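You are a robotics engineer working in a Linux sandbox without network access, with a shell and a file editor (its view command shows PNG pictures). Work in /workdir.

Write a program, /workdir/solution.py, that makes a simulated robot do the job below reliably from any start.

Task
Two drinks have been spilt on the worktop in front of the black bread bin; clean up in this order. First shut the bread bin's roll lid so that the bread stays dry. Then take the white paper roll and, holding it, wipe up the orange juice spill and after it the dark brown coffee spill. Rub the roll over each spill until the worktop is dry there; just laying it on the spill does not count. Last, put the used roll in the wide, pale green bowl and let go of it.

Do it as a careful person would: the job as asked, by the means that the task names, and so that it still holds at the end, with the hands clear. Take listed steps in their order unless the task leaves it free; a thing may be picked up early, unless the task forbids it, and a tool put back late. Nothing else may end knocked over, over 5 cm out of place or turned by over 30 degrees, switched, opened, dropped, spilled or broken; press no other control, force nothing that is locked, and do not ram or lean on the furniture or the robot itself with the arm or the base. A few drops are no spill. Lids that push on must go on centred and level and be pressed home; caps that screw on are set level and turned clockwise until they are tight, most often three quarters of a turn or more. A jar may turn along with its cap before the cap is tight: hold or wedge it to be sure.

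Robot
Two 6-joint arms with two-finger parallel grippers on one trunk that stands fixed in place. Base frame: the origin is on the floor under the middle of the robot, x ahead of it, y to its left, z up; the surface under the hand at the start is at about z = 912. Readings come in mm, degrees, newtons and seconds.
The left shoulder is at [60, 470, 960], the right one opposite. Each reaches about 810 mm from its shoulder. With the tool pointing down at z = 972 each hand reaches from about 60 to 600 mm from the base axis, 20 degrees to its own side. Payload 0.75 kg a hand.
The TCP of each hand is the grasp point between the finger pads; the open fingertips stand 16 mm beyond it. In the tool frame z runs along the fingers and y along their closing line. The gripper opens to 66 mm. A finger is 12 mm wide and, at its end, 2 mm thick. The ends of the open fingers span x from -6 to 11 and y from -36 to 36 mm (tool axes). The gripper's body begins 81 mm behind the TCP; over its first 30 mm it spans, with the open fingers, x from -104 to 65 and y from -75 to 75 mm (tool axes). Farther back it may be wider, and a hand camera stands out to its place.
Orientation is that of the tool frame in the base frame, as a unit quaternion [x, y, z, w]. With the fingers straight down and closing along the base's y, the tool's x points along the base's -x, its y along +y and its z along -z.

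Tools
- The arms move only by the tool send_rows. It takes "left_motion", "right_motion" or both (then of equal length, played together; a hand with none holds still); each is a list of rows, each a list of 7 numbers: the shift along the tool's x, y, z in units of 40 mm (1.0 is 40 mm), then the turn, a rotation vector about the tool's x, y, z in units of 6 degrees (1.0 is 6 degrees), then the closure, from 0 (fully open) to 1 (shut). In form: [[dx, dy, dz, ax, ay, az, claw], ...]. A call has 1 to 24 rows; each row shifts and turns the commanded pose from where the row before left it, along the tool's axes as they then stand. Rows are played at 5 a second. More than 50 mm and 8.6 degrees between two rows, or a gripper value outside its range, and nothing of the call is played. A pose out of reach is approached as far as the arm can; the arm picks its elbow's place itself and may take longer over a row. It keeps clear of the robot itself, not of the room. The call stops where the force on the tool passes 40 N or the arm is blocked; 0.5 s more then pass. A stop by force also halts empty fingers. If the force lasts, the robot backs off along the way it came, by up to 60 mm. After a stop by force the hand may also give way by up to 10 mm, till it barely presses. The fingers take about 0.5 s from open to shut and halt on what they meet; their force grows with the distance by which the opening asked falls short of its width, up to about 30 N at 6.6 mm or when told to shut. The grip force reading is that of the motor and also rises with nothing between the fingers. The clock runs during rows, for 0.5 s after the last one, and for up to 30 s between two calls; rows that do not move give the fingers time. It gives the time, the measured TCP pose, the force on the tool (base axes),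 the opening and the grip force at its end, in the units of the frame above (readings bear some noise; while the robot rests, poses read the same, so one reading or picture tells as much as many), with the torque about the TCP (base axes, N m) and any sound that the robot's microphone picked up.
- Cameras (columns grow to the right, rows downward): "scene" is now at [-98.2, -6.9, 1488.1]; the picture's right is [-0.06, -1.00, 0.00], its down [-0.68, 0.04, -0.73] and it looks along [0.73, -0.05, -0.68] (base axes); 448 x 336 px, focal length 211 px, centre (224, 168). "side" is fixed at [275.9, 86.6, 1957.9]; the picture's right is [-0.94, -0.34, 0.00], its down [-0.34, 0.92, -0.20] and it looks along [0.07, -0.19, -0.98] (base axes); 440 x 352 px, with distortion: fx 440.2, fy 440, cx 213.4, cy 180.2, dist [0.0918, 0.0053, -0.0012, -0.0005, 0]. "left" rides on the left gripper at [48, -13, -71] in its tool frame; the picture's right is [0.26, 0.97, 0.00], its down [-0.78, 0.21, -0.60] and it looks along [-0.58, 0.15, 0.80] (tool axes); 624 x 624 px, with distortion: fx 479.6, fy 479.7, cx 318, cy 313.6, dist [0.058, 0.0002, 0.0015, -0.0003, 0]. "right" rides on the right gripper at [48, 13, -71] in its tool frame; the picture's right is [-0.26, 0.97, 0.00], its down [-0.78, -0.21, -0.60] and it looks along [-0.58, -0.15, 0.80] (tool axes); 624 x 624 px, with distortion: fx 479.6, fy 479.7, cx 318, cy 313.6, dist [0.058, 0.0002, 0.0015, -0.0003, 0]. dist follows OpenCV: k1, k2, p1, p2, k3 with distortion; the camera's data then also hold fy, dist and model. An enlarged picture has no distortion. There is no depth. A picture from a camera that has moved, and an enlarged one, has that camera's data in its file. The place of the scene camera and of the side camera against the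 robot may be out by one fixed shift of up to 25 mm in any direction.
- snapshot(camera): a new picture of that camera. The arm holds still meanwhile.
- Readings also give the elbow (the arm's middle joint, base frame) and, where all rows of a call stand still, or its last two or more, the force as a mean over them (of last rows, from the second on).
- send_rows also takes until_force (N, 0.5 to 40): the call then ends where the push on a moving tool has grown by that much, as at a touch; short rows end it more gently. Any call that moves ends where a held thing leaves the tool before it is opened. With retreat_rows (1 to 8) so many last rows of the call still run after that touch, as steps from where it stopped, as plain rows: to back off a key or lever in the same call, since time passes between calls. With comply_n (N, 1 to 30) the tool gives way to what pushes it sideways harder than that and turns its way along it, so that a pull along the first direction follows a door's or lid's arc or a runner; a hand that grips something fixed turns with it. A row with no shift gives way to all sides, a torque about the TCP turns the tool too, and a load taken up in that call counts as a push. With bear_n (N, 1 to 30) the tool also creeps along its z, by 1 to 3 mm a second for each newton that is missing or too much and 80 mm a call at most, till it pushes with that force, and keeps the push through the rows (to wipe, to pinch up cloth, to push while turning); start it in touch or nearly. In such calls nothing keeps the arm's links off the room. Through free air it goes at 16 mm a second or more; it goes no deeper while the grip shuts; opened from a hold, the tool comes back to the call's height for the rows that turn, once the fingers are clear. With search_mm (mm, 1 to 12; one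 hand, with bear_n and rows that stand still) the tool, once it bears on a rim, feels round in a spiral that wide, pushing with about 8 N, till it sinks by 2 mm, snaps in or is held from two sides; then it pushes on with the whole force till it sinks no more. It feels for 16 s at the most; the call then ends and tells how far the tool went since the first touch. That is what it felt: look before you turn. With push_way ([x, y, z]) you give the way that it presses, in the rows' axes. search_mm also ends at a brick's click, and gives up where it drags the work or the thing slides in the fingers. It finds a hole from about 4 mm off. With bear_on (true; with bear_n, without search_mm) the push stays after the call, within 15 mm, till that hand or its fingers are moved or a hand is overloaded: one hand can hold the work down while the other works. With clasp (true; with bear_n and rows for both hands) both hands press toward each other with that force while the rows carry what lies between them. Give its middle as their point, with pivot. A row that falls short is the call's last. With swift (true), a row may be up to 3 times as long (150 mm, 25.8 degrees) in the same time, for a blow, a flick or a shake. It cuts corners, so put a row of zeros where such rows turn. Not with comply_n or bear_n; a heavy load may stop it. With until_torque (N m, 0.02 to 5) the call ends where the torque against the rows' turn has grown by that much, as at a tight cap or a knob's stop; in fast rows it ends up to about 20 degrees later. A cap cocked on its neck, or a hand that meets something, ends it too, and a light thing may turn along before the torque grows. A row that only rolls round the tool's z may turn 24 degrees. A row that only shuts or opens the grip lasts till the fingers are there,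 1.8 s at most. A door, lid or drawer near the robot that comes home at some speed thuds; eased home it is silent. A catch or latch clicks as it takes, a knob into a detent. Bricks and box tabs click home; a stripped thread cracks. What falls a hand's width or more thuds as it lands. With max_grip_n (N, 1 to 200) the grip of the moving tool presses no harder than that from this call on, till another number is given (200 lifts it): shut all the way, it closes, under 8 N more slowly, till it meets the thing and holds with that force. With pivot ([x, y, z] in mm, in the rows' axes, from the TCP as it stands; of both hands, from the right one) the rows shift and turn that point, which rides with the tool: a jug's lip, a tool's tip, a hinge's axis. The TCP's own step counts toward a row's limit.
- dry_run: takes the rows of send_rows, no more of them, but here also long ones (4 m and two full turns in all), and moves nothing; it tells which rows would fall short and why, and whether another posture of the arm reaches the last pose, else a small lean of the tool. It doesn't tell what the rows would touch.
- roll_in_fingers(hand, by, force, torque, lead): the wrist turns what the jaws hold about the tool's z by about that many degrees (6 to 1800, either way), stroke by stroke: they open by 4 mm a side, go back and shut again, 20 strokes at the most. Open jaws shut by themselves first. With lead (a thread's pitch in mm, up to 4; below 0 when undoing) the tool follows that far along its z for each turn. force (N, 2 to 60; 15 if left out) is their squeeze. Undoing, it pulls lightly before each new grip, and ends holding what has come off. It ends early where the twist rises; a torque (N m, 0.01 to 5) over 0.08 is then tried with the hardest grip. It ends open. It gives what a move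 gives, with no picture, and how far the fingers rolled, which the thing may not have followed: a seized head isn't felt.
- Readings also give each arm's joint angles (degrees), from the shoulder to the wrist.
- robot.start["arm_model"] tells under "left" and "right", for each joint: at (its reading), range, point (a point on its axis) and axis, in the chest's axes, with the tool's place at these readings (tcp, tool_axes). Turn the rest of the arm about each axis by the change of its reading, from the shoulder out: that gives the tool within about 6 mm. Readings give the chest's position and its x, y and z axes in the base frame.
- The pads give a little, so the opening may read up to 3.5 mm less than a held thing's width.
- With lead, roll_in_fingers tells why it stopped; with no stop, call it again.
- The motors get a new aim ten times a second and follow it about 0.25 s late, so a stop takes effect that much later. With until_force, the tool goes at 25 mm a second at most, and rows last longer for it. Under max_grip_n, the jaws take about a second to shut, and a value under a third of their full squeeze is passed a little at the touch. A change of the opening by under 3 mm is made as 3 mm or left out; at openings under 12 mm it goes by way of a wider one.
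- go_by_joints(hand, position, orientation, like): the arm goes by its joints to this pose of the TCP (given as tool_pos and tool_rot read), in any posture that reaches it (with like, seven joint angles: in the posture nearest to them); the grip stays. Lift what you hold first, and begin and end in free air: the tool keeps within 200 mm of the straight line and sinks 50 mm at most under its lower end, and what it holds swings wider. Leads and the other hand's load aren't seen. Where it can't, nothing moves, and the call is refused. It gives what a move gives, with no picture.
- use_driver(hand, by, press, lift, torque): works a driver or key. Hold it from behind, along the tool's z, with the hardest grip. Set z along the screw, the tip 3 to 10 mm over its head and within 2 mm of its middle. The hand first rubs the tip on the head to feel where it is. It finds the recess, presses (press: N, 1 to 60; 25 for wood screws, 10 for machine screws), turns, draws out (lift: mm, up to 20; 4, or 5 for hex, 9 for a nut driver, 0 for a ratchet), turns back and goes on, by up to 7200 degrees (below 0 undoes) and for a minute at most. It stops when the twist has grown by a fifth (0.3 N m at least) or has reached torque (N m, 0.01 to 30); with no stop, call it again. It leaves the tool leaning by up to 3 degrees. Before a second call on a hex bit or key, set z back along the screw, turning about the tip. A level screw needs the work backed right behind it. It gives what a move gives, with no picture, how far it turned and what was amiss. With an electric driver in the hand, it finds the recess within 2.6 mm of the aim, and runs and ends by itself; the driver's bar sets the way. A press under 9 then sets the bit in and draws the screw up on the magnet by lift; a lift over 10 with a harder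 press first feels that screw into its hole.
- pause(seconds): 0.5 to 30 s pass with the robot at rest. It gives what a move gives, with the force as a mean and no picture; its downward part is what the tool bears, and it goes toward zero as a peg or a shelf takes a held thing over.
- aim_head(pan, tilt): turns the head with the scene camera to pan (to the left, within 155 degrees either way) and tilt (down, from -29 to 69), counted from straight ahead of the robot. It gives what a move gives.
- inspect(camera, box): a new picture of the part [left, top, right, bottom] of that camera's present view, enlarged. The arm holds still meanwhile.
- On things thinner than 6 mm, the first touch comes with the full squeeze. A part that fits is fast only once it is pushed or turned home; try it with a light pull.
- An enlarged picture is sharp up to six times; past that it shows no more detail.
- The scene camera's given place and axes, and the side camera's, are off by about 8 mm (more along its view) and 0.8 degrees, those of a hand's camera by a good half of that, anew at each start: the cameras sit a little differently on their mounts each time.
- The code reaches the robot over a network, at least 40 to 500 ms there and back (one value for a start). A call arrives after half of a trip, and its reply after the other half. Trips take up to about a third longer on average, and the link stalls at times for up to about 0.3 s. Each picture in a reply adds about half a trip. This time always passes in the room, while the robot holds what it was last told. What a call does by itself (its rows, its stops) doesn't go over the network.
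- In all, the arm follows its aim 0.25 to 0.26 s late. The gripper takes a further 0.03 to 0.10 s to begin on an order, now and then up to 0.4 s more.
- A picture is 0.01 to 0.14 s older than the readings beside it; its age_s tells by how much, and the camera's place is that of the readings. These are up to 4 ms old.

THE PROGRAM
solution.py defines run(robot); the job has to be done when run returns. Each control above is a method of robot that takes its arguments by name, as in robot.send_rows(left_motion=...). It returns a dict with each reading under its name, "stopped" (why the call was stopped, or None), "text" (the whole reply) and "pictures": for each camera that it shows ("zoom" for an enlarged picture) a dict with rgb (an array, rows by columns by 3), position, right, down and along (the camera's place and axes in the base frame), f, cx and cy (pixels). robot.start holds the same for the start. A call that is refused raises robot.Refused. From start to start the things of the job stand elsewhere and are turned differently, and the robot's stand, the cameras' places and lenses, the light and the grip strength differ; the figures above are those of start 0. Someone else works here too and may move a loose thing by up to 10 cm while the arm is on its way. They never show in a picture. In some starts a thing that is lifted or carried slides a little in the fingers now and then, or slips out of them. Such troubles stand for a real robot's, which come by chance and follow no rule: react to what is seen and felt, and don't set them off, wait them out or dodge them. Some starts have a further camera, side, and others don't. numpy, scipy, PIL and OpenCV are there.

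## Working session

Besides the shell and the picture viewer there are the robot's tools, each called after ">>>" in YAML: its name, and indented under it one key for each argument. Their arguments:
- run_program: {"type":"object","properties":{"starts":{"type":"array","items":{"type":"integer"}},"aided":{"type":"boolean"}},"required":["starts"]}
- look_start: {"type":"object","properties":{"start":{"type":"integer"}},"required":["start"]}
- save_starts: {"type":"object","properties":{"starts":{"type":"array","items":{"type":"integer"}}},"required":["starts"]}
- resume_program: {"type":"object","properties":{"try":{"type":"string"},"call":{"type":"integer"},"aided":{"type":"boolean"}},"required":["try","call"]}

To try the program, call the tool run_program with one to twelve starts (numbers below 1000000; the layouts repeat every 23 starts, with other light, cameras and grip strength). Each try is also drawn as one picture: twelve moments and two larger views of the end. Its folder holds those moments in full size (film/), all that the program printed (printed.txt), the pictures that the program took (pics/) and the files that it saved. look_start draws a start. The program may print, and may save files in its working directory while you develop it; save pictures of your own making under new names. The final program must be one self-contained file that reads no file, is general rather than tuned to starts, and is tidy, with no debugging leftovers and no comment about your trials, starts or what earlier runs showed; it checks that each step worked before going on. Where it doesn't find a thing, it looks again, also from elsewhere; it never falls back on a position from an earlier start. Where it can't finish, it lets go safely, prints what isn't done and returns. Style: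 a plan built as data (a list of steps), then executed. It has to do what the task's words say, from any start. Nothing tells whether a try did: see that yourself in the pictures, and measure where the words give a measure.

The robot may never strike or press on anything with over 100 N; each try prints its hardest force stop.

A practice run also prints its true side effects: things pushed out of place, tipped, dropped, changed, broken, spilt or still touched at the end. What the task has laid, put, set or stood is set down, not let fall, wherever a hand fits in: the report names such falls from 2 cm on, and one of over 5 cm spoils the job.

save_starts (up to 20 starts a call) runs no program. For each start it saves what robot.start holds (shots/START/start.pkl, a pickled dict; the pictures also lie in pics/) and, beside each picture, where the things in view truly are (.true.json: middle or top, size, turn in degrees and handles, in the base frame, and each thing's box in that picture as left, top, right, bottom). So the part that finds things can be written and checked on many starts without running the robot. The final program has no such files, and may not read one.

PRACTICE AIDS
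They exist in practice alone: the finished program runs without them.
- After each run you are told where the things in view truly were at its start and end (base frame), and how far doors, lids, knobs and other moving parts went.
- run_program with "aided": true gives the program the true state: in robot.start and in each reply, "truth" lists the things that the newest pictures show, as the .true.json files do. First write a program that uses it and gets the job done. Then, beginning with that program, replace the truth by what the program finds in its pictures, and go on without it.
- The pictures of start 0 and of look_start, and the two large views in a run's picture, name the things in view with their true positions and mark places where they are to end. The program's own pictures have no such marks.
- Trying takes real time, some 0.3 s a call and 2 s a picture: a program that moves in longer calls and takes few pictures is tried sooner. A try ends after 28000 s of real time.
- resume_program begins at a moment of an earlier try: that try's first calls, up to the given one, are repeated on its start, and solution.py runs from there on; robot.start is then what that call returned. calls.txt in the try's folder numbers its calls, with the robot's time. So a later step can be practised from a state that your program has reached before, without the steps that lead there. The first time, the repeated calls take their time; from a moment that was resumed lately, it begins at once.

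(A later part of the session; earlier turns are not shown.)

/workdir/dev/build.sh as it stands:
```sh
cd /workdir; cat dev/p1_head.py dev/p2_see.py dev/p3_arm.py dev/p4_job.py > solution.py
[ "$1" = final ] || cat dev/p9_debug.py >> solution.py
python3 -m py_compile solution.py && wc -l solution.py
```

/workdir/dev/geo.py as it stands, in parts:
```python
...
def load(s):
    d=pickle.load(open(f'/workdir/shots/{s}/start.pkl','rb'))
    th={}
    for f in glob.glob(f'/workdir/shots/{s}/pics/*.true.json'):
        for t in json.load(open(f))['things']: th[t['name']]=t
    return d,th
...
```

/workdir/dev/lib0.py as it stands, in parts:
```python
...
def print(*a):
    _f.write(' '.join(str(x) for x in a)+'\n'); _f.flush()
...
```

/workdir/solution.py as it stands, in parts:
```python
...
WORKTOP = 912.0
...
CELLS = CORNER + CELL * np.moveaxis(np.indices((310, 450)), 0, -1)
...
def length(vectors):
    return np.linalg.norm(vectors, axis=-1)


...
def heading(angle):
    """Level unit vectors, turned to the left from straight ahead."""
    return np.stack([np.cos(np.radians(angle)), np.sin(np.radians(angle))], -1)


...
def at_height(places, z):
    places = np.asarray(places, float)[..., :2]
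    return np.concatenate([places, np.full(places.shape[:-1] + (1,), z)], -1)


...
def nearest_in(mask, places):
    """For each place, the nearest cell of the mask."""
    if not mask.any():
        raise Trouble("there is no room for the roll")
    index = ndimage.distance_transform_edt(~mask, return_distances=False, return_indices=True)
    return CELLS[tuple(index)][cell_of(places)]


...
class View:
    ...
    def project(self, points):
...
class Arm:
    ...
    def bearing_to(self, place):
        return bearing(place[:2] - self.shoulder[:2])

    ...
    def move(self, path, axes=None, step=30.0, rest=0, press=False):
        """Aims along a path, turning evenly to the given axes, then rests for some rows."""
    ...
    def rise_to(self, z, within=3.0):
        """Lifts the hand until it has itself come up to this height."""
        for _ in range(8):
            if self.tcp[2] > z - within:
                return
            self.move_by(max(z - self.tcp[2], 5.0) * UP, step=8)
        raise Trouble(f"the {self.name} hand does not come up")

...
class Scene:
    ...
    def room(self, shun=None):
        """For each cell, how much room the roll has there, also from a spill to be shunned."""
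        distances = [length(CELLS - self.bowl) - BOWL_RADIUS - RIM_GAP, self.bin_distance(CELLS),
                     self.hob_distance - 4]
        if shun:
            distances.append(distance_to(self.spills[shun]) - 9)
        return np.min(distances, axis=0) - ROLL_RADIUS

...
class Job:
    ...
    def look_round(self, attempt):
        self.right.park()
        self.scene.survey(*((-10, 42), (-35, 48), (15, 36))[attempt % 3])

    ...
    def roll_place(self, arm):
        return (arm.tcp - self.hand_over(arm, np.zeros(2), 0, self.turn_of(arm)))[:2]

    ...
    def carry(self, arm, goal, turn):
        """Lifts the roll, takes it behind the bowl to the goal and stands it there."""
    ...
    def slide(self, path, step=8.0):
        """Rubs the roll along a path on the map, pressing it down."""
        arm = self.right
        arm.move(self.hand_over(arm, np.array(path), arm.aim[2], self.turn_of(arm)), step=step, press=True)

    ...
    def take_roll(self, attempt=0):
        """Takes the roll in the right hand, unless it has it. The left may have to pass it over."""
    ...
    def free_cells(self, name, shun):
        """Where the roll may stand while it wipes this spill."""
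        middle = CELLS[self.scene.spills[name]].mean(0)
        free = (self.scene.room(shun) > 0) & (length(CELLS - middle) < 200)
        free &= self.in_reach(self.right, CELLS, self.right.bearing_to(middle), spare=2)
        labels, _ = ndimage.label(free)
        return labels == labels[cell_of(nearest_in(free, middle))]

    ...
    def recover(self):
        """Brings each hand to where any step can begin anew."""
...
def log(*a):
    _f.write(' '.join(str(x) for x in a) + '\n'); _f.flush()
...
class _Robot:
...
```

View /workdir/dev/m1.png

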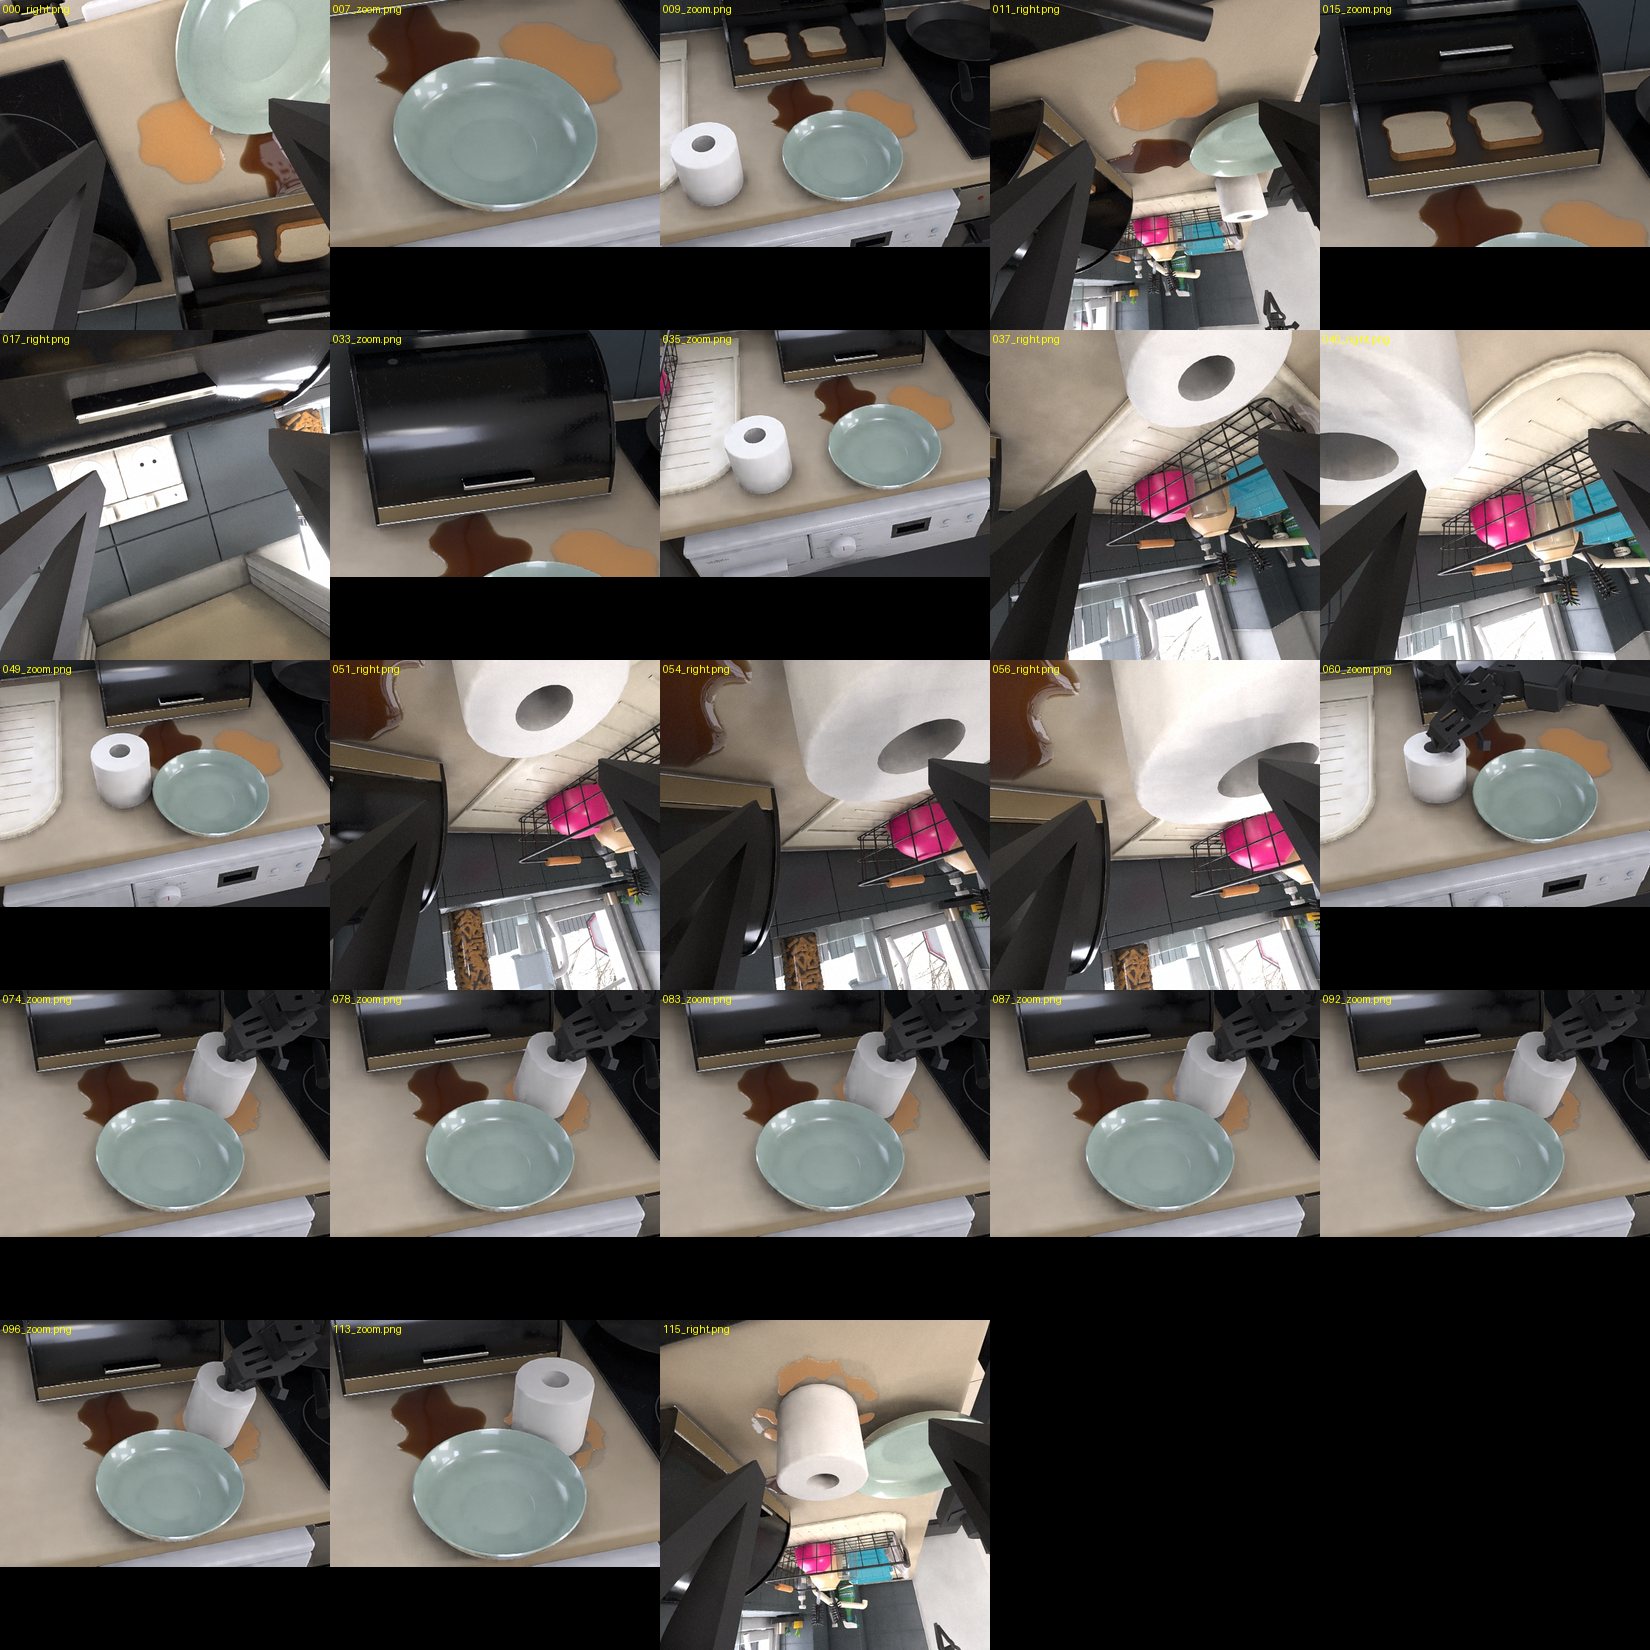

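```bash
cd /workdir; ls runs; cut -c1-200 runs/014_start0/log.txt | grep -E "^ +[0-9]+ " | tail -n +63 | head -30; cat shots/0/pics/000_scene.true.json | python3 -c "
import json,sys
for t in json.load(sys.stdin):
    if 'toilet' in t['name']: print(t)"; cat dev/lib0.py | head -80
```

```text
003_start0
004_start1
005_start1
005_start2
005_start3
006_start1
007_start1
008_start1
009_start1
010_start1
011_start15
011_start16
011_start18
011_start33
011_start35
011_start4
011_start7
011_start8
012_start16
012_start18
012_start2
012_start4
013_start18
014_start0
   63 l 1  t 88.0 tcp [301.2, 470.5, 1185.5] aim [ 300.  470. 1190.] F [2.7, -0.5, 0.9] gap 65.9  
   64 l 0  t 88.8 tcp [301.2, 470.5, 1185.6] aim [ 300.  470. 1190.] F [2.8, 0.6, 1.0] gap 65.9  
   65 r 1 B t 89.6 tcp [471.1, -312.0, 1010.0] aim [ 471.  -311.9 1025.4] F [0.9, -1.7, 7.3] gap 30.6  
   66 inspect scene [('bread ', [670.0, -175.0, 1037.0], -0.0, None), ('toilet', [464.0, -282.0, 971.0], 11, 168.0), ('pasta ', [340.0, -170.0, 935.0], 0, 0.0)]
   67 l 1  t 90.6 tcp [301.2, 470.5, 1185.6] aim [ 300.  470. 1190.] F [1.4, -0.5, 2.1] gap 65.9  
   68 l 0  t 91.4 tcp [301.2, 470.5, 1185.6] aim [ 300.  470. 1190.] F [1.9, -0.3, 0.8] gap 65.9  
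   69 r 1 B t 92.2 tcp [471.3, -312.0, 1010.0] aim [ 471.1 -312.  1025.4] F [1.4, -0.9, 9.7] gap 30.6  
   70 inspect scene [('bread ', [670.0, -175.0, 1037.0], -0.0, None), ('toilet', [464.0, -282.0, 971.0], 11, 168.0), ('pasta ', [340.0, -170.0, 935.0], 0, 0.0)]
   71 l 1  t 93.2 tcp [301.1, 470.5, 1185.6] aim [ 300.  470. 1190.] F [2.0, 0.2, 0.9] gap 65.9  
   72 l 0  t 94.0 tcp [301.1, 470.5, 1185.6] aim [ 300.  470. 1190.] F [1.7, 0.5, 1.4] gap 65.9  
   73 r 1 B t 94.8 tcp [471.5, -311.9, 1010.0] aim [ 471.3 -312.  1025.4] F [1.8, -1.1, 9.9] gap 30.6  
   74 inspect scene [('bread ', [670.0, -175.0, 1037.0], -0.0, None), ('toilet', [464.0, -282.0, 971.0], 11, 168.0), ('pasta ', [340.0, -170.0, 935.0], 0, 0.0)]
   75 l 1  t 95.8 tcp [301.1, 470.5, 1185.7] aim [ 300.  470. 1190.] F [1.1, 0.4, 1.3] gap 65.9  
   76 l 0  t 96.7 tcp [301.0, 470.5, 1185.7] aim [ 300.  470. 1190.] F [2.0, 0.0, 1.9] gap 65.9  
   77 r 1 B t 97.5 tcp [471.9, -311.9, 1009.9] aim [ 471.5 -311.9 1025.4] F [2.0, -0.7, 9.7] gap 30.6  
   78 inspect scene [('bread ', [670.0, -175.0, 1037.0], -0.0, None), ('toilet', [464.0, -282.0, 971.0], 11, 168.0), ('pasta ', [340.0, -170.0, 935.0], 0, 0.0)]
   79 l 1  t 98.5 tcp [301.0, 470.5, 1185.7] aim [ 300.  470. 1190.] F [1.8, -0.3, 0.8] gap 65.9  
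   80 l 0  t 99.3 tcp [301.0, 470.5, 1185.7] aim [ 300.  470. 1190.] F [1.8, -0.1, 0.0] gap 65.9  
   81 r 1 B t 100.1 tcp [472.0, -311.9, 1010.0] aim [ 471.9 -311.9 1025.4] F [-1.7, -2.9, 7.5] gap 30.6  
   82 inspect scene [('bread ', [670.0, -175.0, 1037.0], -0.0, None), ('toilet', [465.0, -282.0, 971.0], 11, 168.0), ('pasta ', [340.0, -170.0, 935.0], 0, 0.0)]
   83 r 1  t 101.1 tcp [472.1, -311.9, 1010.0] aim [ 471.9 -311.9 1024. ] F [1.6, -0.7, 11.4] gap 30.6  
   84 r 11 B t 103.9 tcp [472.1, -311.9, 1010.0] aim [ 471.9 -311.9 1024. ] F [-0.7, -0.9, 8.0] gap 30.6  
   85 r 1  t 104.7 tcp [470.9, -312.0, 1010.0] aim [ 471.9 -311.9 1029. ] F [-7.1, -3.6, -1.5] gap 30.6  
   86 r 1  t 105.5 tcp [468.9, -313.1, 1010.0] aim [ 471.9 -311.9 1034. ] F [-13.3, -5.5, -6.6] gap 31.0  
   87 r 1  t 106.3 tcp [468.8, -312.9, 1012.3] aim [ 471.9 -311.9 1039. ] F [-12.3, -6.0, -7.5] gap 31.0  
   88 r 4  t 107.9 tcp [470.0, -312.9, 1014.5] aim [ 471.9 -311.9 1039. ] F [-10.9, -6.2, -5.9] gap 65.9  
   89 r 8  t 110.2 tcp [446.8, -320.7, 1051.3] aim [ 447.1 -322.4 1087. ] F [-0.3, 1.9, -10.7] gap 65.9  
   90 r 9  t 112.5 tcp [304.9, -468.3, 1163.6] aim [ 300. -470. 1190.] F [0.9, 0.3, -9.2] gap 65.9  
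   91 r 0  t 113.4 tcp [300.5, -469.7, 1184.1] aim [ 300. -470. 1190.] F [-5.2, 1.6, -13.1] gap 65.9  
   92 r 1  t 114.3 tcp [300.1, -470.0, 1185.2] aim [ 300. -470. 1190.] F [-5.1, 0.0, -9.5] gap 65.9  
import numpy as np, cv2, pickle, time
from scipy.spatial.transform import Rotation as Rot
np.set_printoptions(precision=1, suppress=True, linewidth=200)
def tool_R(az, tilt, roll=0):
    """az: heading of the fingers, tilt from straight down, roll about tool z"""
    R0=np.diag([-1.,1,-1])
    return Rot.from_euler('z',az,degrees=True).as_matrix()@Rot.from_euler('y',-tilt,degrees=True).as_matrix()@R0@Rot.from_euler('z',roll,degrees=True).as_matrix()
class Arm:
    def __init__(s,robot,side='right'):
        s.r=robot; s.side=side; s.last=robot.start; s.p,s.R=s.meas(); s.claw=0.; s.log=[]
    def meas(s):
        return np.array(s.last[s.side+'_tool_pos'],float), Rot.from_quat(s.last[s.side+'_tool_rot']).as_matrix()
    def rows_to(s,poses,step=30,turn=7,claw=None):
        rows=[]; p,R=s.p.copy(),s.R.copy(); c=s.claw if claw is None else claw
        for (p1,R1) in poses:
            p1=np.array(p1,float); R1=R if R1 is None else R1
            rv=Rot.from_matrix(R.T@R1).as_rotvec(degrees=True)
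            n=max(1,int(np.ceil(max(np.linalg.norm(p1-p)/step,np.linalg.norm(rv)/turn))))
            d=(p1-p)/n; dR=Rot.from_rotvec(rv/n,degrees=True).as_matrix()
            for i in range(n):
                rows.append(list(R.T@d/40)+list(rv/n/6)+[c]); p=p+d; R=R@dR
        return rows,p,R
    def go(s,poses,step=30,turn=7,claw=None,tag='',**kw):
        rows,p,R=s.rows_to(poses,step,turn,claw)
        for i in range(0,len(rows),24):
            s.last=s.r.send_rows(**{s.side+'_motion':[[float(v) for v in r] for r in rows[i:i+24]]},**kw)
            if s.last['stopped']: break
        s.p,s.R=p,R
        if claw is not None: s.claw=claw
        s.show(tag); return s.last
    def show(s,tag=''):
        p,R=s.meas(); L=s.last
        print(tag,'t',L['clock'],'cmd',s.p,'err',p-s.p,'rot err',Rot.from_matrix(R@s.R.T).as_rotvec(degrees=True),'F',L[s.side+'_wrist_force'],'gap',L[s.side+'_finger_gap'],L[s.side+'_grasp_force'],'J',L[s.side+'_joint angles'],'STOP '+str(L['stopped']) if L['stopped'] else '', 'pics',list(L.get('pictures',{})))
def truth(r,name):
    for t in r.get('truth',[]):
        if t['name']==name: return t
def extra(L):
    keys=('clock','left_','right_','chest','head')
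    return [l for l in L['text'].split('\n') if not l.startswith(keys)]
def zoom_at(robot,cam,P,half,camera='scene'):
    d=np.array(P)-cam['position']; z=d@cam['along']; u=cam['cx']+cam['f']*(d@cam['right'])/z; v=cam['cy']+cam['f']*(d@cam['down'])/z
    h,w=cam['rgb'].shape[:2]; hw=half*cam['f']/z; hh=hw*h/w
    u=np.clip(u,hw,w-hw); v=np.clip(v,hh,h-hh)
    return robot.inspect(camera=camera,box=[int(u-hw),int(v-hh),int(u+hw),int(v+hh)])
import sys
_f=open('log.txt','w')
def print(*a):
    _f.write(' '.join(str(x) for x in a)+'\n'); _f.flush()
def fl(v): return [float(x) for x in v]
def sync(a,p,R,tag='sync'):
    a.last=a.r.go_by_joints(hand=a.side,position=fl(p),orientation=fl(Rot.from_matrix(R).as_quat()),like=a.last[a.side+'_joint angles'])
    a.p,a.R=np.array(p,float),R; a.show(tag); print(extra(a.last))
def settle(a,p,R,tol=2,n=4,tag='settle'):
    for i in range(n):
        e=np.array(p)-a.meas()[0]
        if np.linalg.norm(e)<tol: break
        a.go([(a.p+e,R)],step=8,tag=tag)
def tr(r,name):
    t=truth(r,name); return None if t is None else (t['centre'],t.get('tilt'),t.get('yaw'),t.get('now'))Traceback (most recent call last):
  File "<string>", line 4, in <module>
    if 'toilet' in t['name']: print(t)
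                   ~^^^^^^^^
TypeError: string indices must be integers, not 'str'
```

```bash
cd /workdir; ls runs/014_start0 runs/014_start0/film; python3 - <<'E'
from PIL import Image
a=Image.open('/workdir/runs/014_start0/pics/060_zoom.png');b=Image.open('/workdir/runs/014_start0/pics/074_zoom.png')
print(a.size)
m=Image.new('RGB',(a.width*2,a.height));m.paste(a,(0,0));m.paste(b,(a.width,0));m.save('/workdir/dev/m1.png')
E
```

```text
runs/014_start0:
calls.txt
film
film.png
log.txt
map_011.png
pics
printed.txt
solution.py

runs/014_start0/film:
00_0s.png
01_6s.png
02_13s.png
03_33s.png
04_39s.png
05_54s.png
06_64s.png
07_76s.png
08_87s.png
09_104s.png
10_117s.png
11_124s.png
(448, 336)
```

View /workdir/dev/m1.png

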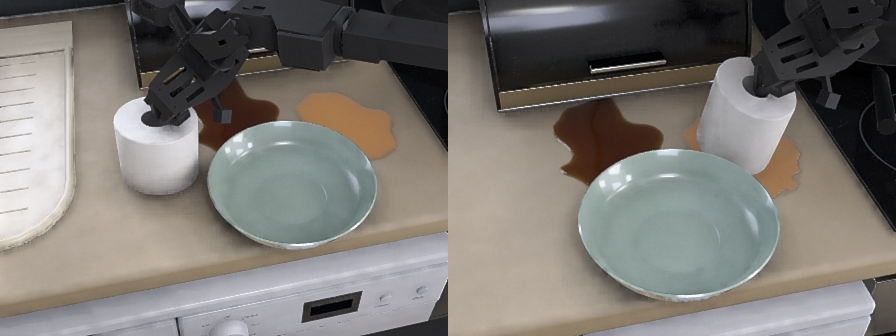

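```bash
cd /workdir; python3 -c "
import json
d=json.load(open('shots/0/pics/000_scene.true.json'))
print(type(d), list(d)[:5])
for k,v in d.items():
    if isinstance(v,list):
        for t in v:
            if 'toilet' in str(t): print(t)
"; for r in 006_start1 008_start1 010_start1 011_start15 011_start4 012_start2 012_start18; do echo == $r; grep -o "(\[[0-9., -]*\], [0-9]*, [-0-9.]*, None)" runs/$r/log.txt | tr '\n' ' ' | cut -c1-900; echo; done; ls dev; sed -n 1,200p runs/012_start2/solution.py | tail -n +55 | cut -c1-220
```

```text
<class 'dict'> ['time_s', 'things']
{'name': 'toilet roll', 'centre': [354.0, 58.0, 962.0], 'size': [104.0, 104.0, 100.0], 'yaw': -164.0, 'tilt': 0, 'foot_top_z': [912.0, 1012.0], 'box': [180, 167, 214, 210]}
== 006_start1

== 008_start1
([508.0, -360.0, 964.0], 2, -36.0, None) ([390.0, -170.0, 935.0], 0, 0.0, None) ([531.0, -252.0, 962.0], 1, -34.0, None) ([390.0, -170.0, 935.0], 0, 0.0, None) ([449.0, -322.0, 962.0], 0, -36.0, None) ([390.0, -170.0, 935.0], 0, 0.0, None) ([520.0, -65.0, 962.0], 1, -34.0, None) ([390.0, -170.0, 935.0], 0, 0.0, None) ([570.0, -191.0, 962.0], 0, -37.0, None) ([390.0, -170.0, 935.0], 0, 0.0, None) ([498.0, -401.0, 1102.0], 1, -39.0, None) ([390.0, -170.0, 935.0], 0, 0.0, None) 

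== 010_start1
([597.0, -135.0, 962.0], 0, -35.0, None) ([600.0, -133.0, 962.0], 1, -37.0, None) ([603.0, -128.0, 962.0], 1, -35.0, None) ([606.0, -126.0, 962.0], 1, -34.0, None) ([568.0, -273.0, 962.0], 0, -36.0, None) ([389.0, -171.0, 935.0], 0, -1.0, None) ([797.0, -173.0, 1005.0], 0, -91.0, None) ([611.0, -71.0, 961.0], 3, -32.0, None) ([613.0, -72.0, 961.0], 2, -32.0, None) ([615.0, -87.0, 962.0], 0, -35.0, None) ([615.0, -103.0, 962.0], 0, -35.0, None) ([567.0, -273.0, 962.0], 0, -36.0, None) ([389.0, -171.0, 935.0], 0, -1.0, None) ([797.0, -173.0, 1005.0], 0, -91.0, None) 

== 011_start15
([477.0, 29.0, 962.0], 0, 103.0, None) ([477.0, 29.0, 962.0], 0, 103.0, None) 

== 011_start4
([394.0, -9.0, 962.0], 0, 149.0, None) ([394.0, -9.0, 962.0], 0, 149.0, None) 

== 012_start2

== 012_start18

build.sh
e1.py
e10.py
e2.py
e3.py
e4.py
e5.py
e6.py
e7.py
e8.py
e9.py
geo.py
kin.py
lib0.py
m1.png
m2.png
m3.png
mont.py
p1_head.py
p2_see.py
p3_arm.py
p4_job.py
p9_debug.py
show.py
summ.py
t1.py
t10.py
t11.py
t12.py
t2.py
t3.py
t4.py
t5.py
t6.py
t7.py
t8.py
t9.py
        e=np.array(p)-a.meas()[0]
        if np.linalg.norm(e)<tol: break
        a.go([(a.p+e,R)],step=8,tag=tag)
def tr(r,name):
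    t=truth(r,name); return None if t is None else (t['centre'],t.get('tilt'),t.get('yaw'),t.get('now'))
def run(robot):
    a=Arm(robot); b=Arm(robot,'left'); D={}
    def keep(tag,r,cam='zoom',arm=a):
        D[tag]=dict(pic=r['pictures'][cam],truth=r.get('truth'),p=arm.meas()[0],R=arm.meas()[1],gap=arm.last[arm.side+'_finger_gap']); return r
    def snap(tag,arm=a): return keep(tag,robot.snapshot(camera=arm.side),arm.side,arm)
    lid=truth(robot.start,'bread bin roll'); piv=np.array(lid['pivot']); h=np.array(lid['handles'][0])
    bowl=np.array(truth(robot.start,'pasta bowl')['centre'])
    keep('start',robot.start,'right')
    a.go([([300,-470,1190],tool_R(0,20,0))],tag='park'); snap('park')
    robot.aim_head(pan=-12,tilt=45)
    r=keep('wide',robot.snapshot(camera='scene'),'scene'); sc=r['pictures']['scene']
    keep('over',zoom_at(robot,sc,bowl+[110,40,0],330))
    keep('spill',zoom_at(robot,sc,bowl+[100,-40,0],230))
    keep('bin',zoom_at(robot,sc,h+[-30,0,-90],220))
    t=bowl[:2]+[85,-70]
    a.go([([t[0],t[1]-210,1100],tool_R(90,22,0))],tag='survey'); snap('sr')
    t=bowl[:2]+[100,30]
    b.go([([t[0]-40,t[1]+250,1130],tool_R(-80,25,0))],tag='survey'); snap('sl',b)
    b.go([([300,470,1186],tool_R(0,0,0))],tag='back')
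    R=tool_R(20,62,0)
    a.go([([400,-400,1170],tool_R(20,30,0)),(h+[0,40,10]-R[:,2]*110,R)],tag='pre'); snap('h110')
    a.go([(h+[0,30,15]-R[:,2]*60,R)],tag='pre'); snap('h60')
    a.go([([300,-470,1190],tool_R(0,20,0))],tag='park')
    pickle.dump(D,open('data.pkl','wb'))
```

```bash
cd /workdir; sed -n 58,62p runs/014_start0/calls.txt | cut -c1-300; grep -h "rot err" runs/008_start1/log.txt runs/010_start1/log.txt | sed 's/ J .*//' | cut -c1-190 | awk 'NR%3==0' | head -40; python3 - <<'E'
import json,numpy as np
from scipy.spatial.transform import Rotation as R
np.set_printoptions(precision=1,suppress=True)
r=np.array([-0.26,0.97,0]);d=np.array([-0.78,-0.21,-0.60]);a=np.array([-0.58,-0.15,0.80])
C=np.array([r,d,a]).T
import glob
for f in sorted(glob.glob('/workdir/runs/014_start0/pics/*right.json')):
    j=json.load(open(f)); W=np.array([j['right'],j['down'],j['along']]).T
    T=W@np.linalg.inv(C)
    print(f[-14:], 'closing slope',np.degrees(np.arcsin(T[2,1])).round(1),'tilt',np.degrees(np.arccos(-T[2,2]/np.linalg.norm(T[:,2]))).round(1))
E
```

```text
58 81.4 s send_rows
59 83.4 s send_rows
60 86.2 s send_rows
61 87.0 s send_rows
62 87.1 s inspect
 t 66.9 cmd [ 520. -380. 1025.] err [-1.6 -0.8 -3.1] rot err [-0.   0.6 -0. ] F [0.9, -0.3, 4.4] gap 30.1 32.8
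juice2 t 83.5 cmd [ 459.4 -346.  1025. ] err [  2.2   2.1 -16.5] rot err [ 0.6  0.4 -0.7] F [13.9, 4.0, 7.8] gap 30.2 32.7
up t 107.2 cmd [ 503. -421. 1175.] err [  6.6   1.7 -23.8] rot err [-0.2  2.   0. ] F [16.0, 0.8, 5.2] gap 30.0 32.7
x609 t 194.8 cmd [ 622. -163. 1025.] err [ -8.3   4.5 -17.4] rot err [ 1.2 -0.9  0.2] F [-9.1, -3.3, 14.7] gap 30.2 33.6
along t 203.4 cmd [ 625. -173. 1025.] err [ -5.3  13.6 -17. ] rot err [ 1.9 -0.8 -0.1] F [14.9, 14.6, 14.4] gap 30.5 33.1
x620 t 216.7 cmd [ 633. -103. 1025.] err [ -4.9   2.6 -18.3] rot err [ 2.6 -1.7 -0.7] F [-16.8, -10.1, 11.2] gap 31.1 32.9
x622 t 225.0 cmd [ 635. -138. 1025.] err [ -4.9   9.3 -16.9] rot err [ 0.8 -0.   0.5] F [1.5, 4.1, 5.6] gap 30.2 33.2
000_right.json closing slope -0.2 tilt 0.7
011_right.json closing slope 0.9 tilt 23.9
017_right.json closing slope -0.4 tilt 60.3
037_right.json closing slope 0.1 tilt 34.7
040_right.json closing slope 0.1 tilt 33.9
051_right.json closing slope -0.2 tilt 34.5
054_right.json closing slope -0.2 tilt 34.2
056_right.json closing slope -0.2 tilt 33.4
115_right.json closing slope 0.7 tilt 21.9
```

```bash
cd /workdir; cat > dev/x1.py <<'E'
def run(robot):
    r=_Robot(robot); j=Job(r); s=j.scene; a=j.right; D={}
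    def rec(tag):
        place=j.roll_place(a); size=s.whole.size; point=at_height(place,WORKTOP+60)
        half=min(170*s.whole.focal[0]/length(point-s.whole.eye)/size[0],0.5)*size
        mid=np.clip(s.whole.project(point),half,size-half)
        rep=robot.inspect(camera='scene',box=np.round(np.concatenate([mid-half,mid+half])).astype(int).tolist())
        t=[x for x in rep['truth'] if x['name']=='toilet roll'][0]
        D[tag]=dict(pic=rep['pictures']['zoom'],truth=t,tcp=a.tcp,axes=a.axes,aim=a.aim,aim_axes=a.aim_axes,gap=a.gap,shift=s.shift,bowl=s.bowl,place=place,offset=j.offset)
        if tag in('grasp','down','rub'): D[tag]['hand']=robot.snapshot(camera='right')['pictures']['right']
        log('REC',tag,t['centre'],'tilt',t['tilt'],'yaw',t['yaw'],'tcp',a.tcp,'gap',a.gap,'roterr',Rotation.from_matrix(a.axes@a.aim_axes.T).as_rotvec(degrees=True))
    j.look_round(0)
    for k in range(3):
        try:
            if k: j.recover()
            j.take_roll(); break
        except Trouble as e: log(e)
    rec('grasp'); a.rise_to(j.stand_z+30); rec('lift')
    middle=CELLS[s.spills['juice']].mean(0); turn=a.bearing_to(middle)
    goal=nearest_in(j.free_cells('juice','coffee')&(s.room('coffee')>12),middle)
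    sd=j.set_down; j.set_down=lambda *x:None
    j.carry(a,goal,turn); rec('carried'); base=a.aim_axes
    f=at_height(heading(turn),0); l=at_height(heading(turn+90),0)
    for tag,v in (('L7',-7*f),('R7',7*f),('F7',7*l),('B7',-7*l),('zero',0*l)):
        a.move([a.aim],Rotation.from_rotvec(v,degrees=True).as_matrix()@base,rest=1); rec(tag)
    sd(a,j.stand_z); rec('down')
    loop=goal+18*heading(np.arange(0,721,20)); j.slide(loop); rec('rub')
    a.move([a.aim],Rotation.from_rotvec(-7*f,degrees=True).as_matrix()@base,rest=4,press=True); rec('dL7')
    j.slide(loop); rec('rubL7')
    pickle.dump(D,open('data.pkl','wb'))
E
bash dev/build.sh; cat dev/x1.py >> solution.py
```

```text
1064 solution.py
```

>>> run_program:
  starts: [0,2,3,4,7]
  aided: true

```text
start 0: the program ran to its end; ended at 63 s after 54 calls; force stops 0; side effects: toilet roll4 is still touched; picture: runs/015_start0/film.png
truly, at the start (base frame, mm): bread bin roll middle [772.0, -175.0, 1076.0], turned to 48.0 degrees (shut 0.0, open 68.0); toilet roll middle [354.0, 58.0, 962.0], turned -164.0 degrees; pasta bowl4 top [340.0, -170.0, 919.0], turned 0.0 degrees; checked tea towel middle [368.0, 390.0, 982.0], its own corners [[377.0, 264.0, 931.0], [393.0, 476.0, 920.0], [349.0, 515.0, 969.0], [361.0, 284.0, 941.0]], 25% lying open; pasta bowl middle [340.0, -170.0, 935.0], turned 0.0 degrees; food tub middle [485.0, 463.0, 978.0], turned 0.0 degrees; food tub middle [485.0, 465.0, 961.0], turned 0.0 degrees; glass middle [538.0, 303.0, 978.0], turned 0.0 degrees; dish rack middle [577.0, 395.0, 976.0], turned 0.0 degrees; mixing bowl middle [650.0, 467.0, 983.0], turned 0.0 degrees; dish brush middle [677.0, 645.0, 1030.0], turned 1.0 degrees; bowl middle [650.0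, 322.0, 964.0], turned 0.0 degrees
truly, at the end (base frame, mm): bread bin roll middle [772.0, -175.0, 1076.0], turned to 48.0 degrees (shut 0.0, open 68.0); toilet roll middle [490.0, -290.0, 979.0], turned 151.0 degrees; pasta bowl4 top [340.0, -170.0, 919.0], turned 0.0 degrees; pasta bowl middle [340.0, -170.0, 935.0], turned 0.0 degrees; checked tea towel middle [368.0, 390.0, 982.0], its own corners [[377.0, 264.0, 931.0], [393.0, 476.0, 920.0], [349.0, 515.0, 969.0], [361.0, 284.0, 941.0]], 25% lying open; large frying pan middle [592.0, -530.0, 954.0], turned 154.0 degrees; slice of bread middle [739.0, -235.0, 925.0]; food tub middle [485.0, 463.0, 978.0], turned 0.0 degrees; food tub middle [485.0, 465.0, 961.0], turned 0.0 degrees; bread bin middle [739.0, -175.0, 1005.0], turned -90.0 degrees; glass middle [538.0, 303.0, 978.0], turned 0.0 degrees; slice of bread middle [739.0, -95.0, 925.0]; dish rack middle [577.0, 395.0, 976.0], turned 0.0 degrees; oven function knob middle [268.0, -550.0, 788.0], turned to 0.0 degrees (shut 0.0, open 270.0); mixing bowl middle [650.0, 467.0, 983.0], turned 0.0 degrees; right wall socket switch middle [866.0, -228.0, 1174.0], turned to 7.0 degrees (shut -7.0, open 7.0)
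truly, parts that move: bread bin roll turns from 0 (shut) to 68 (open) degrees: 48 at the start, 48 to 48 on the way, 48 at the end; oven function knob turns from 0 (shut) to 270 (open) degrees: 0 at the start, 0 to 0 on the way, 0 at the end; washing machine start button slides from 0 (shut) to 2 (open) mm: -0 at the start, -0 to -0 on the way, -0 at the end; washing machine program dial turns from 0 (shut) to 315 (open) degrees: -0 at the start, -0 to -0 on the way, -0 at the end; washing machine soap drawer slides from 0 (shut) to 200 (open) mm: 0 at the start, 0 to 0 on the way, 0 at the end; washing machine power button slides from 0 (shut) to 2 (open) mm: -0 at the start, -0 to -0 on the way, -0 at the end; right wall socket switch turns from -7 (shut) to 7 (open) degrees: 7 at the start, 7 to 7 on the way, 7 at the end

start 2: the program crashed; ended at 24 s after 27 calls; force stops 0; side effects: toilet roll4 is still touched; toilet roll4 was laid on the spill, not wiped over it; picture: runs/015_start2/film.png
truly, at the start (base frame, mm): bread bin roll middle [822.0, -175.0, 1076.0], turned to 48.0 degrees (shut 0.0, open 68.0); toilet roll middle [366.0, 52.0, 962.0], turned 174.0 degrees; pasta bowl4 top [397.0, -162.0, 919.0], turned 83.0 degrees; checked tea towel middle [418.0, 390.0, 982.0], its own corners [[427.0, 264.0, 931.0], [443.0, 476.0, 920.0], [399.0, 515.0, 969.0], [411.0, 284.0, 941.0]], 25% lying open; pasta bowl middle [397.0, -162.0, 935.0], turned 83.0 degrees; food tub middle [535.0, 463.0, 978.0], turned 0.0 degrees; food tub middle [535.0, 465.0, 961.0], turned 0.0 degrees; glass middle [588.0, 303.0, 978.0], turned 0.0 degrees; washing machine power button middle [299.0, -289.0, 776.0], slid to -0.0 (shut 0.0, open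 2.0); dish rack middle [627.0, 395.0, 976.0], turned 0.0 degrees; washing machine program dial middle [291.0, -66.0, 776.0], turned to -0.0 degrees (shut 0.0, open 315.0); washing machine start button middle [299.0, -344.0, 776.0], slid to -0.0 (shut 0.0, open 2.0); mixing bowl middle [700.0, 467.0, 983.0], turned 0.0 degrees
truly, at the end (base frame, mm): bread bin roll middle [822.0, -175.0, 1076.0], turned to 48.0 degrees (shut 0.0, open 68.0); toilet roll middle [371.0, 59.0, 993.0], turned 168.0 degrees; pasta bowl4 top [397.0, -162.0, 919.0], turned 83.0 degrees; pasta bowl middle [397.0, -162.0, 935.0], turned 83.0 degrees; checked tea towel middle [418.0, 390.0, 982.0], its own corners [[427.0, 264.0, 931.0], [443.0, 476.0, 920.0], [399.0, 515.0, 969.0], [411.0, 284.0, 941.0]], 25% lying open; washing machine soap drawer middle [382.0, 102.0, 770.0], slid to 0.0 (shut 0.0, open 200.0); washing machine program dial middle [291.0, -66.0, 776.0], turned to -0.0 degrees (shut 0.0, open 315.0); food tub middle [535.0, 463.0, 978.0], turned 0.0 degrees; glass middle [588.0, 303.0, 978.0], turned 0.0 degrees; food tub middle [535.0, 465.0, 961.0], turned 0.0 degrees; bowl middle [700.0, 322.0, 964.0], turned 0.0 degrees; dish rack middle [627.0, 395.0, 976.0], turned 0.0 degrees; slice of bread middle [789.0, -95.0, 925.0]; mixing bowl middle [700.0, 467.0, 983.0], turned 0.0 degrees
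truly, parts that move: bread bin roll turns from 0 (shut) to 68 (open) degrees: 48 at the start, 48 to 48 on the way, 48 at the end; washing machine power button slides from 0 (shut) to 2 (open) mm: -0 at the start, -0 to -0 on the way, -0 at the end; washing machine program dial turns from 0 (shut) to 315 (open) degrees: -0 at the start, -0 to -0 on the way, -0 at the end; washing machine start button slides from 0 (shut) to 2 (open) mm: -0 at the start, -0 to -0 on the way, -0 at the end; oven function knob turns from 0 (shut) to 270 (open) degrees: 0 at the start, 0 to 0 on the way, 0 at the end; washing machine soap drawer slides from 0 (shut) to 200 (open) mm: 0 at the start, 0 to 0 on the way, 0 at the end
Traceback (most recent call last):
  File "solution.py", line 1086, in run
    j.carry(a,goal,turn); rec('carried'); base=a.aim_axes
    ~~~~~~~^^^^^^^^^^^^^
  File "solution.py", line 1039, in g
    r = f(*a, **k); j = _S['job']; s = j.scene
  File "solution.py", line 793, in carry
    arm.move(points, tool_axes(turns[part[-1]], HOLD_TILT), step=14)
    ~~~~~~~~^^^^^^^^^^^^^^^^^^^^^^^^^^^^^^^^^^^^^^^^^^^^^^^^^^^^^^^^
  File "solution.py", line 442, in move
    raise Trouble(f"the {self.name} arm does not reach that far")
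<run_path>.Trouble: the right arm does not reach that far

start 3: the program ran to its end; ended at 106 s after 82 calls; force stops 0; side effects: toilet roll4 is still touched; picture: runs/015_start3/film.png
truly, at the start (base frame, mm): bread bin roll middle [822.0, -175.0, 1076.0], turned to 48.0 degrees (shut 0.0, open 68.0); toilet roll middle [482.0, 41.0, 962.0], turned 45.0 degrees; pasta bowl4 top [390.0, -170.0, 919.0], turned 0.0 degrees; checked tea towel middle [418.0, 390.0, 982.0], its own corners [[427.0, 264.0, 931.0], [443.0, 476.0, 920.0], [399.0, 515.0, 969.0], [411.0, 284.0, 941.0]], 25% lying open; pasta bowl middle [390.0, -170.0, 935.0], turned 0.0 degrees; food tub middle [535.0, 463.0, 978.0], turned 0.0 degrees; food tub middle [535.0, 465.0, 961.0], turned 0.0 degrees; glass middle [588.0, 303.0, 978.0], turned 0.0 degrees; washing machine power button middle [299.0, -289.0, 776.0], slid to -0.0 (shut 0.0, open 2.0); dish rack middle [627.0, 395.0, 976.0], turned 0.0 degrees; washing machine start button middle [299.0, -344.0, 776.0], slid to -0.0 (shut 0.0, open 2.0); washing machine program dial middle [291.0, -66.0, 776.0], turned to -0.0 degrees (shut 0.0, open 315.0); mixing bowl middle [700.0, 467.0, 983.0], turned 0.0 degrees
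truly, at the end (base frame, mm): bread bin roll middle [822.0, -175.0, 1076.0], turned to 48.0 degrees (shut 0.0, open 68.0); toilet roll middle [541.0, -296.0, 975.0], turned 17.0 degrees; pasta bowl4 top [390.0, -170.0, 919.0], turned 0.0 degrees; pasta bowl middle [390.0, -170.0, 935.0], turned 0.0 degrees; checked tea towel middle [418.0, 390.0, 982.0], its own corners [[427.0, 264.0, 931.0], [443.0, 476.0, 920.0], [399.0, 515.0, 969.0], [411.0, 284.0, 941.0]], 25% lying open; large frying pan middle [642.0, -530.0, 954.0], turned 154.0 degrees; slice of bread middle [789.0, -235.0, 925.0]; bread bin middle [789.0, -175.0, 1005.0], turned -90.0 degrees; food tub middle [535.0, 463.0, 978.0], turned 0.0 degrees; food tub middle [535.0, 465.0, 961.0], turned 0.0 degrees; slice of bread middle [789.0, -95.0, 925.0]; glass middle [588.0, 303.0, 978.0], turned 0.0 degrees; oven function knob middle [318.0, -550.0, 788.0], turned to 0.0 degrees (shut 0.0, open 270.0); right wall socket switch middle [916.0, -228.0, 1174.0], turned to 7.0 degrees (shut -7.0, open 7.0); dish rack middle [627.0, 395.0, 976.0], turned 0.0 degrees; washing machine program dial middle [291.0, -66.0, 776.0], turned to -0.0 degrees (shut 0.0, open 315.0)
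truly, parts that move: bread bin roll turns from 0 (shut) to 68 (open) degrees: 48 at the start, 48 to 48 on the way, 48 at the end; washing machine power button slides from 0 (shut) to 2 (open) mm: -0 at the start, -0 to -0 on the way, -0 at the end; washing machine start button slides from 0 (shut) to 2 (open) mm: -0 at the start, -0 to -0 on the way, -0 at the end; washing machine program dial turns from 0 (shut) to 315 (open) degrees: -0 at the start, -0 to -0 on the way, -0 at the end; oven function knob turns from 0 (shut) to 270 (open) degrees: 0 at the start, 0 to 0 on the way, 0 at the end; washing machine soap drawer slides from 0 (shut) to 200 (open) mm: 0 at the start, 0 to 0 on the way, 0 at the end; left wall socket switch turns from -7 (shut) to 7 (open) degrees: 7 at the start, 7 to 7 on the way, 7 at the end; right wall socket switch turns from -7 (shut) to 7 (open) degrees: 7 at the start, 7 to 7 on the way, 7 at the end

start 4: the program ran to its end; ended at 76 s after 66 calls; force stops 0; side effects: toilet roll4 is still touched; picture: runs/015_start4/film.png
truly, at the start (base frame, mm): bread bin roll middle [772.0, -225.0, 1076.0], turned to 48.0 degrees (shut 0.0, open 68.0); toilet roll middle [394.0, -9.0, 962.0], turned 149.0 degrees; pasta bowl4 top [340.0, -220.0, 919.0], turned 0.0 degrees; checked tea towel middle [368.0, 340.0, 982.0], its own corners [[377.0, 214.0, 931.0], [393.0, 426.0, 920.0], [349.0, 465.0, 969.0], [361.0, 234.0, 941.0]], 25% lying open; pasta bowl middle [340.0, -220.0, 935.0], turned 0.0 degrees; food tub middle [485.0, 413.0, 978.0], turned 0.0 degrees; food tub middle [485.0, 415.0, 961.0], turned 0.0 degrees; glass middle [538.0, 253.0, 978.0], turned 0.0 degrees; dish rack middle [577.0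, 345.0, 976.0], turned 0.0 degrees; dish brush middle [677.0, 595.0, 1030.0], turned 1.0 degrees; mixing bowl middle [650.0, 417.0, 983.0], turned 0.0 degrees; washing machine power button middle [249.0, -339.0, 776.0], slid to -0.0 (shut 0.0, open 2.0); washing machine start button middle [249.0, -394.0, 776.0], slid to -0.0 (shut 0.0, open 2.0); bottle brush middle [720.0, 553.0, 1032.0], turned 0.0 degrees
truly, at the end (base frame, mm): bread bin roll middle [772.0, -225.0, 1076.0], turned to 48.0 degrees (shut 0.0, open 68.0); toilet roll middle [492.0, -345.0, 975.0], turned 114.0 degrees; pasta bowl4 top [340.0, -220.0, 919.0], turned 0.0 degrees; pasta bowl middle [340.0, -220.0, 935.0], turned 0.0 degrees; checked tea towel middle [368.0, 340.0, 982.0], its own corners [[377.0, 214.0, 931.0], [393.0, 426.0, 920.0], [349.0, 465.0, 969.0], [361.0, 234.0, 941.0]], 25% lying open; large frying pan middle [592.0, -580.0, 954.0], turned 154.0 degrees; slice of bread middle [739.0, -285.0, 925.0]; food tub middle [485.0, 413.0, 978.0], turned 0.0 degrees; food tub middle [485.0, 415.0, 961.0], turned 0.0 degrees; bread bin middle [739.0, -225.0, 1005.0], turned -90.0 degrees; slice of bread middle [739.0, -145.0, 925.0]; glass middle [538.0, 253.0, 978.0], turned 0.0 degrees; oven function knob middle [268.0, -600.0, 788.0], turned to 0.0 degrees (shut 0.0, open 270.0); dish rack middle [577.0, 345.0, 976.0], turned 0.0 degrees; dish brush middle [677.0, 595.0, 1030.0], turned 1.0 degrees; mixing bowl middle [650.0, 417.0, 983.0], turned 0.0 degrees
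truly, parts that move: bread bin roll turns from 0 (shut) to 68 (open) degrees: 48 at the start, 48 to 48 on the way, 48 at the end; washing machine power button slides from 0 (shut) to 2 (open) mm: -0 at the start, -0 to -0 on the way, -0 at the end; washing machine start button slides from 0 (shut) to 2 (open) mm: -0 at the start, -0 to -0 on the way, -0 at the end; oven function knob turns from 0 (shut) to 270 (open) degrees: 0 at the start, 0 to 0 on the way, 0 at the end; washing machine program dial turns from 0 (shut) to 315 (open) degrees: -0 at the start, -0 to -0 on the way, -0 at the end; washing machine soap drawer slides from 0 (shut) to 200 (open) mm: 0 at the start, 0 to 0 on the way, 0 at the end

start 7: the program ran to its end; ended at 65 s after 54 calls; force stops 0; side effects: toilet roll4 is still touched; picture: runs/015_start7/film.png
truly, at the start (base frame, mm): bread bin roll middle [772.0, -225.0, 1076.0], turned to 48.0 degrees (shut 0.0, open 68.0); toilet roll middle [428.0, 3.0, 964.0], turned 87.0 degrees; pasta bowl4 top [340.0, -220.0, 919.0], turned 0.0 degrees; checked tea towel middle [368.0, 340.0, 982.0], its own corners [[377.0, 214.0, 931.0], [393.0, 426.0, 920.0], [349.0, 465.0, 969.0], [361.0, 234.0, 941.0]], 25% lying open; pasta bowl middle [340.0, -220.0, 935.0], turned 0.0 degrees; food tub middle [485.0, 413.0, 978.0], turned 0.0 degrees; food tub middle [485.0, 415.0, 961.0], turned 0.0 degrees; glass middle [538.0, 253.0, 978.0], turned 0.0 degrees; dish rack middle [577.0, 345.0, 976.0], turned 0.0 degrees; dish brush middle [677.0, 595.0, 1030.0], turned 1.0 degrees; mixing bowl middle [650.0, 417.0, 983.0], turned 0.0 degrees; washing machine start button middle [249.0, -394.0, 776.0], slid to -0.0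 (shut 0.0, open 2.0); bottle brush middle [720.0, 553.0, 1032.0], turned 0.0 degrees
truly, at the end (base frame, mm): bread bin roll middle [772.0, -225.0, 1076.0], turned to 48.0 degrees (shut 0.0, open 68.0); toilet roll middle [497.0, -349.0, 975.0], turned 59.0 degrees; pasta bowl4 top [340.0, -220.0, 919.0], turned 0.0 degrees; pasta bowl middle [340.0, -220.0, 935.0], turned 0.0 degrees; checked tea towel middle [368.0, 340.0, 982.0], its own corners [[377.0, 214.0, 931.0], [393.0, 426.0, 920.0], [349.0, 465.0, 969.0], [361.0, 234.0, 941.0]], 25% lying open; large frying pan middle [592.0, -580.0, 954.0], turned 154.0 degrees; slice of bread middle [739.0, -285.0, 925.0]; food tub middle [485.0, 413.0, 978.0], turned 0.0 degrees; food tub middle [485.0, 415.0, 961.0], turned 0.0 degrees; bread bin middle [739.0, -225.0, 1005.0], turned -90.0 degrees; slice of bread middle [739.0, -145.0, 925.0]; glass middle [538.0, 253.0, 978.0], turned 0.0 degrees; oven function knob middle [268.0, -600.0, 788.0], turned to 0.0 degrees (shut 0.0, open 270.0); dish rack middle [577.0, 345.0, 976.0], turned 0.0 degrees; dish brush middle [677.0, 595.0, 1030.0], turned 1.0 degrees; mixing bowl middle [650.0, 417.0, 983.0], turned 0.0 degrees
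truly, parts that move: bread bin roll turns from 0 (shut) to 68 (open) degrees: 48 at the start, 48 to 48 on the way, 48 at the end; washing machine start button slides from 0 (shut) to 2 (open) mm: -0 at the start, -0 to -0 on the way, -0 at the end; oven function knob turns from 0 (shut) to 270 (open) degrees: 0 at the start, 0 to 0 on the way, 0 at the end; washing machine power button slides from 0 (shut) to 2 (open) mm: -0 at the start, -0 to -0 on the way, -0 at the end; washing machine soap drawer slides from 0 (shut) to 200 (open) mm: 0 at the start, 0 to 0 on the way, 0 at the end; washing machine program dial turns from 0 (shut) to 315 (open) degrees: -0 at the start, -0 to -0 on the way, -0 at the end
```

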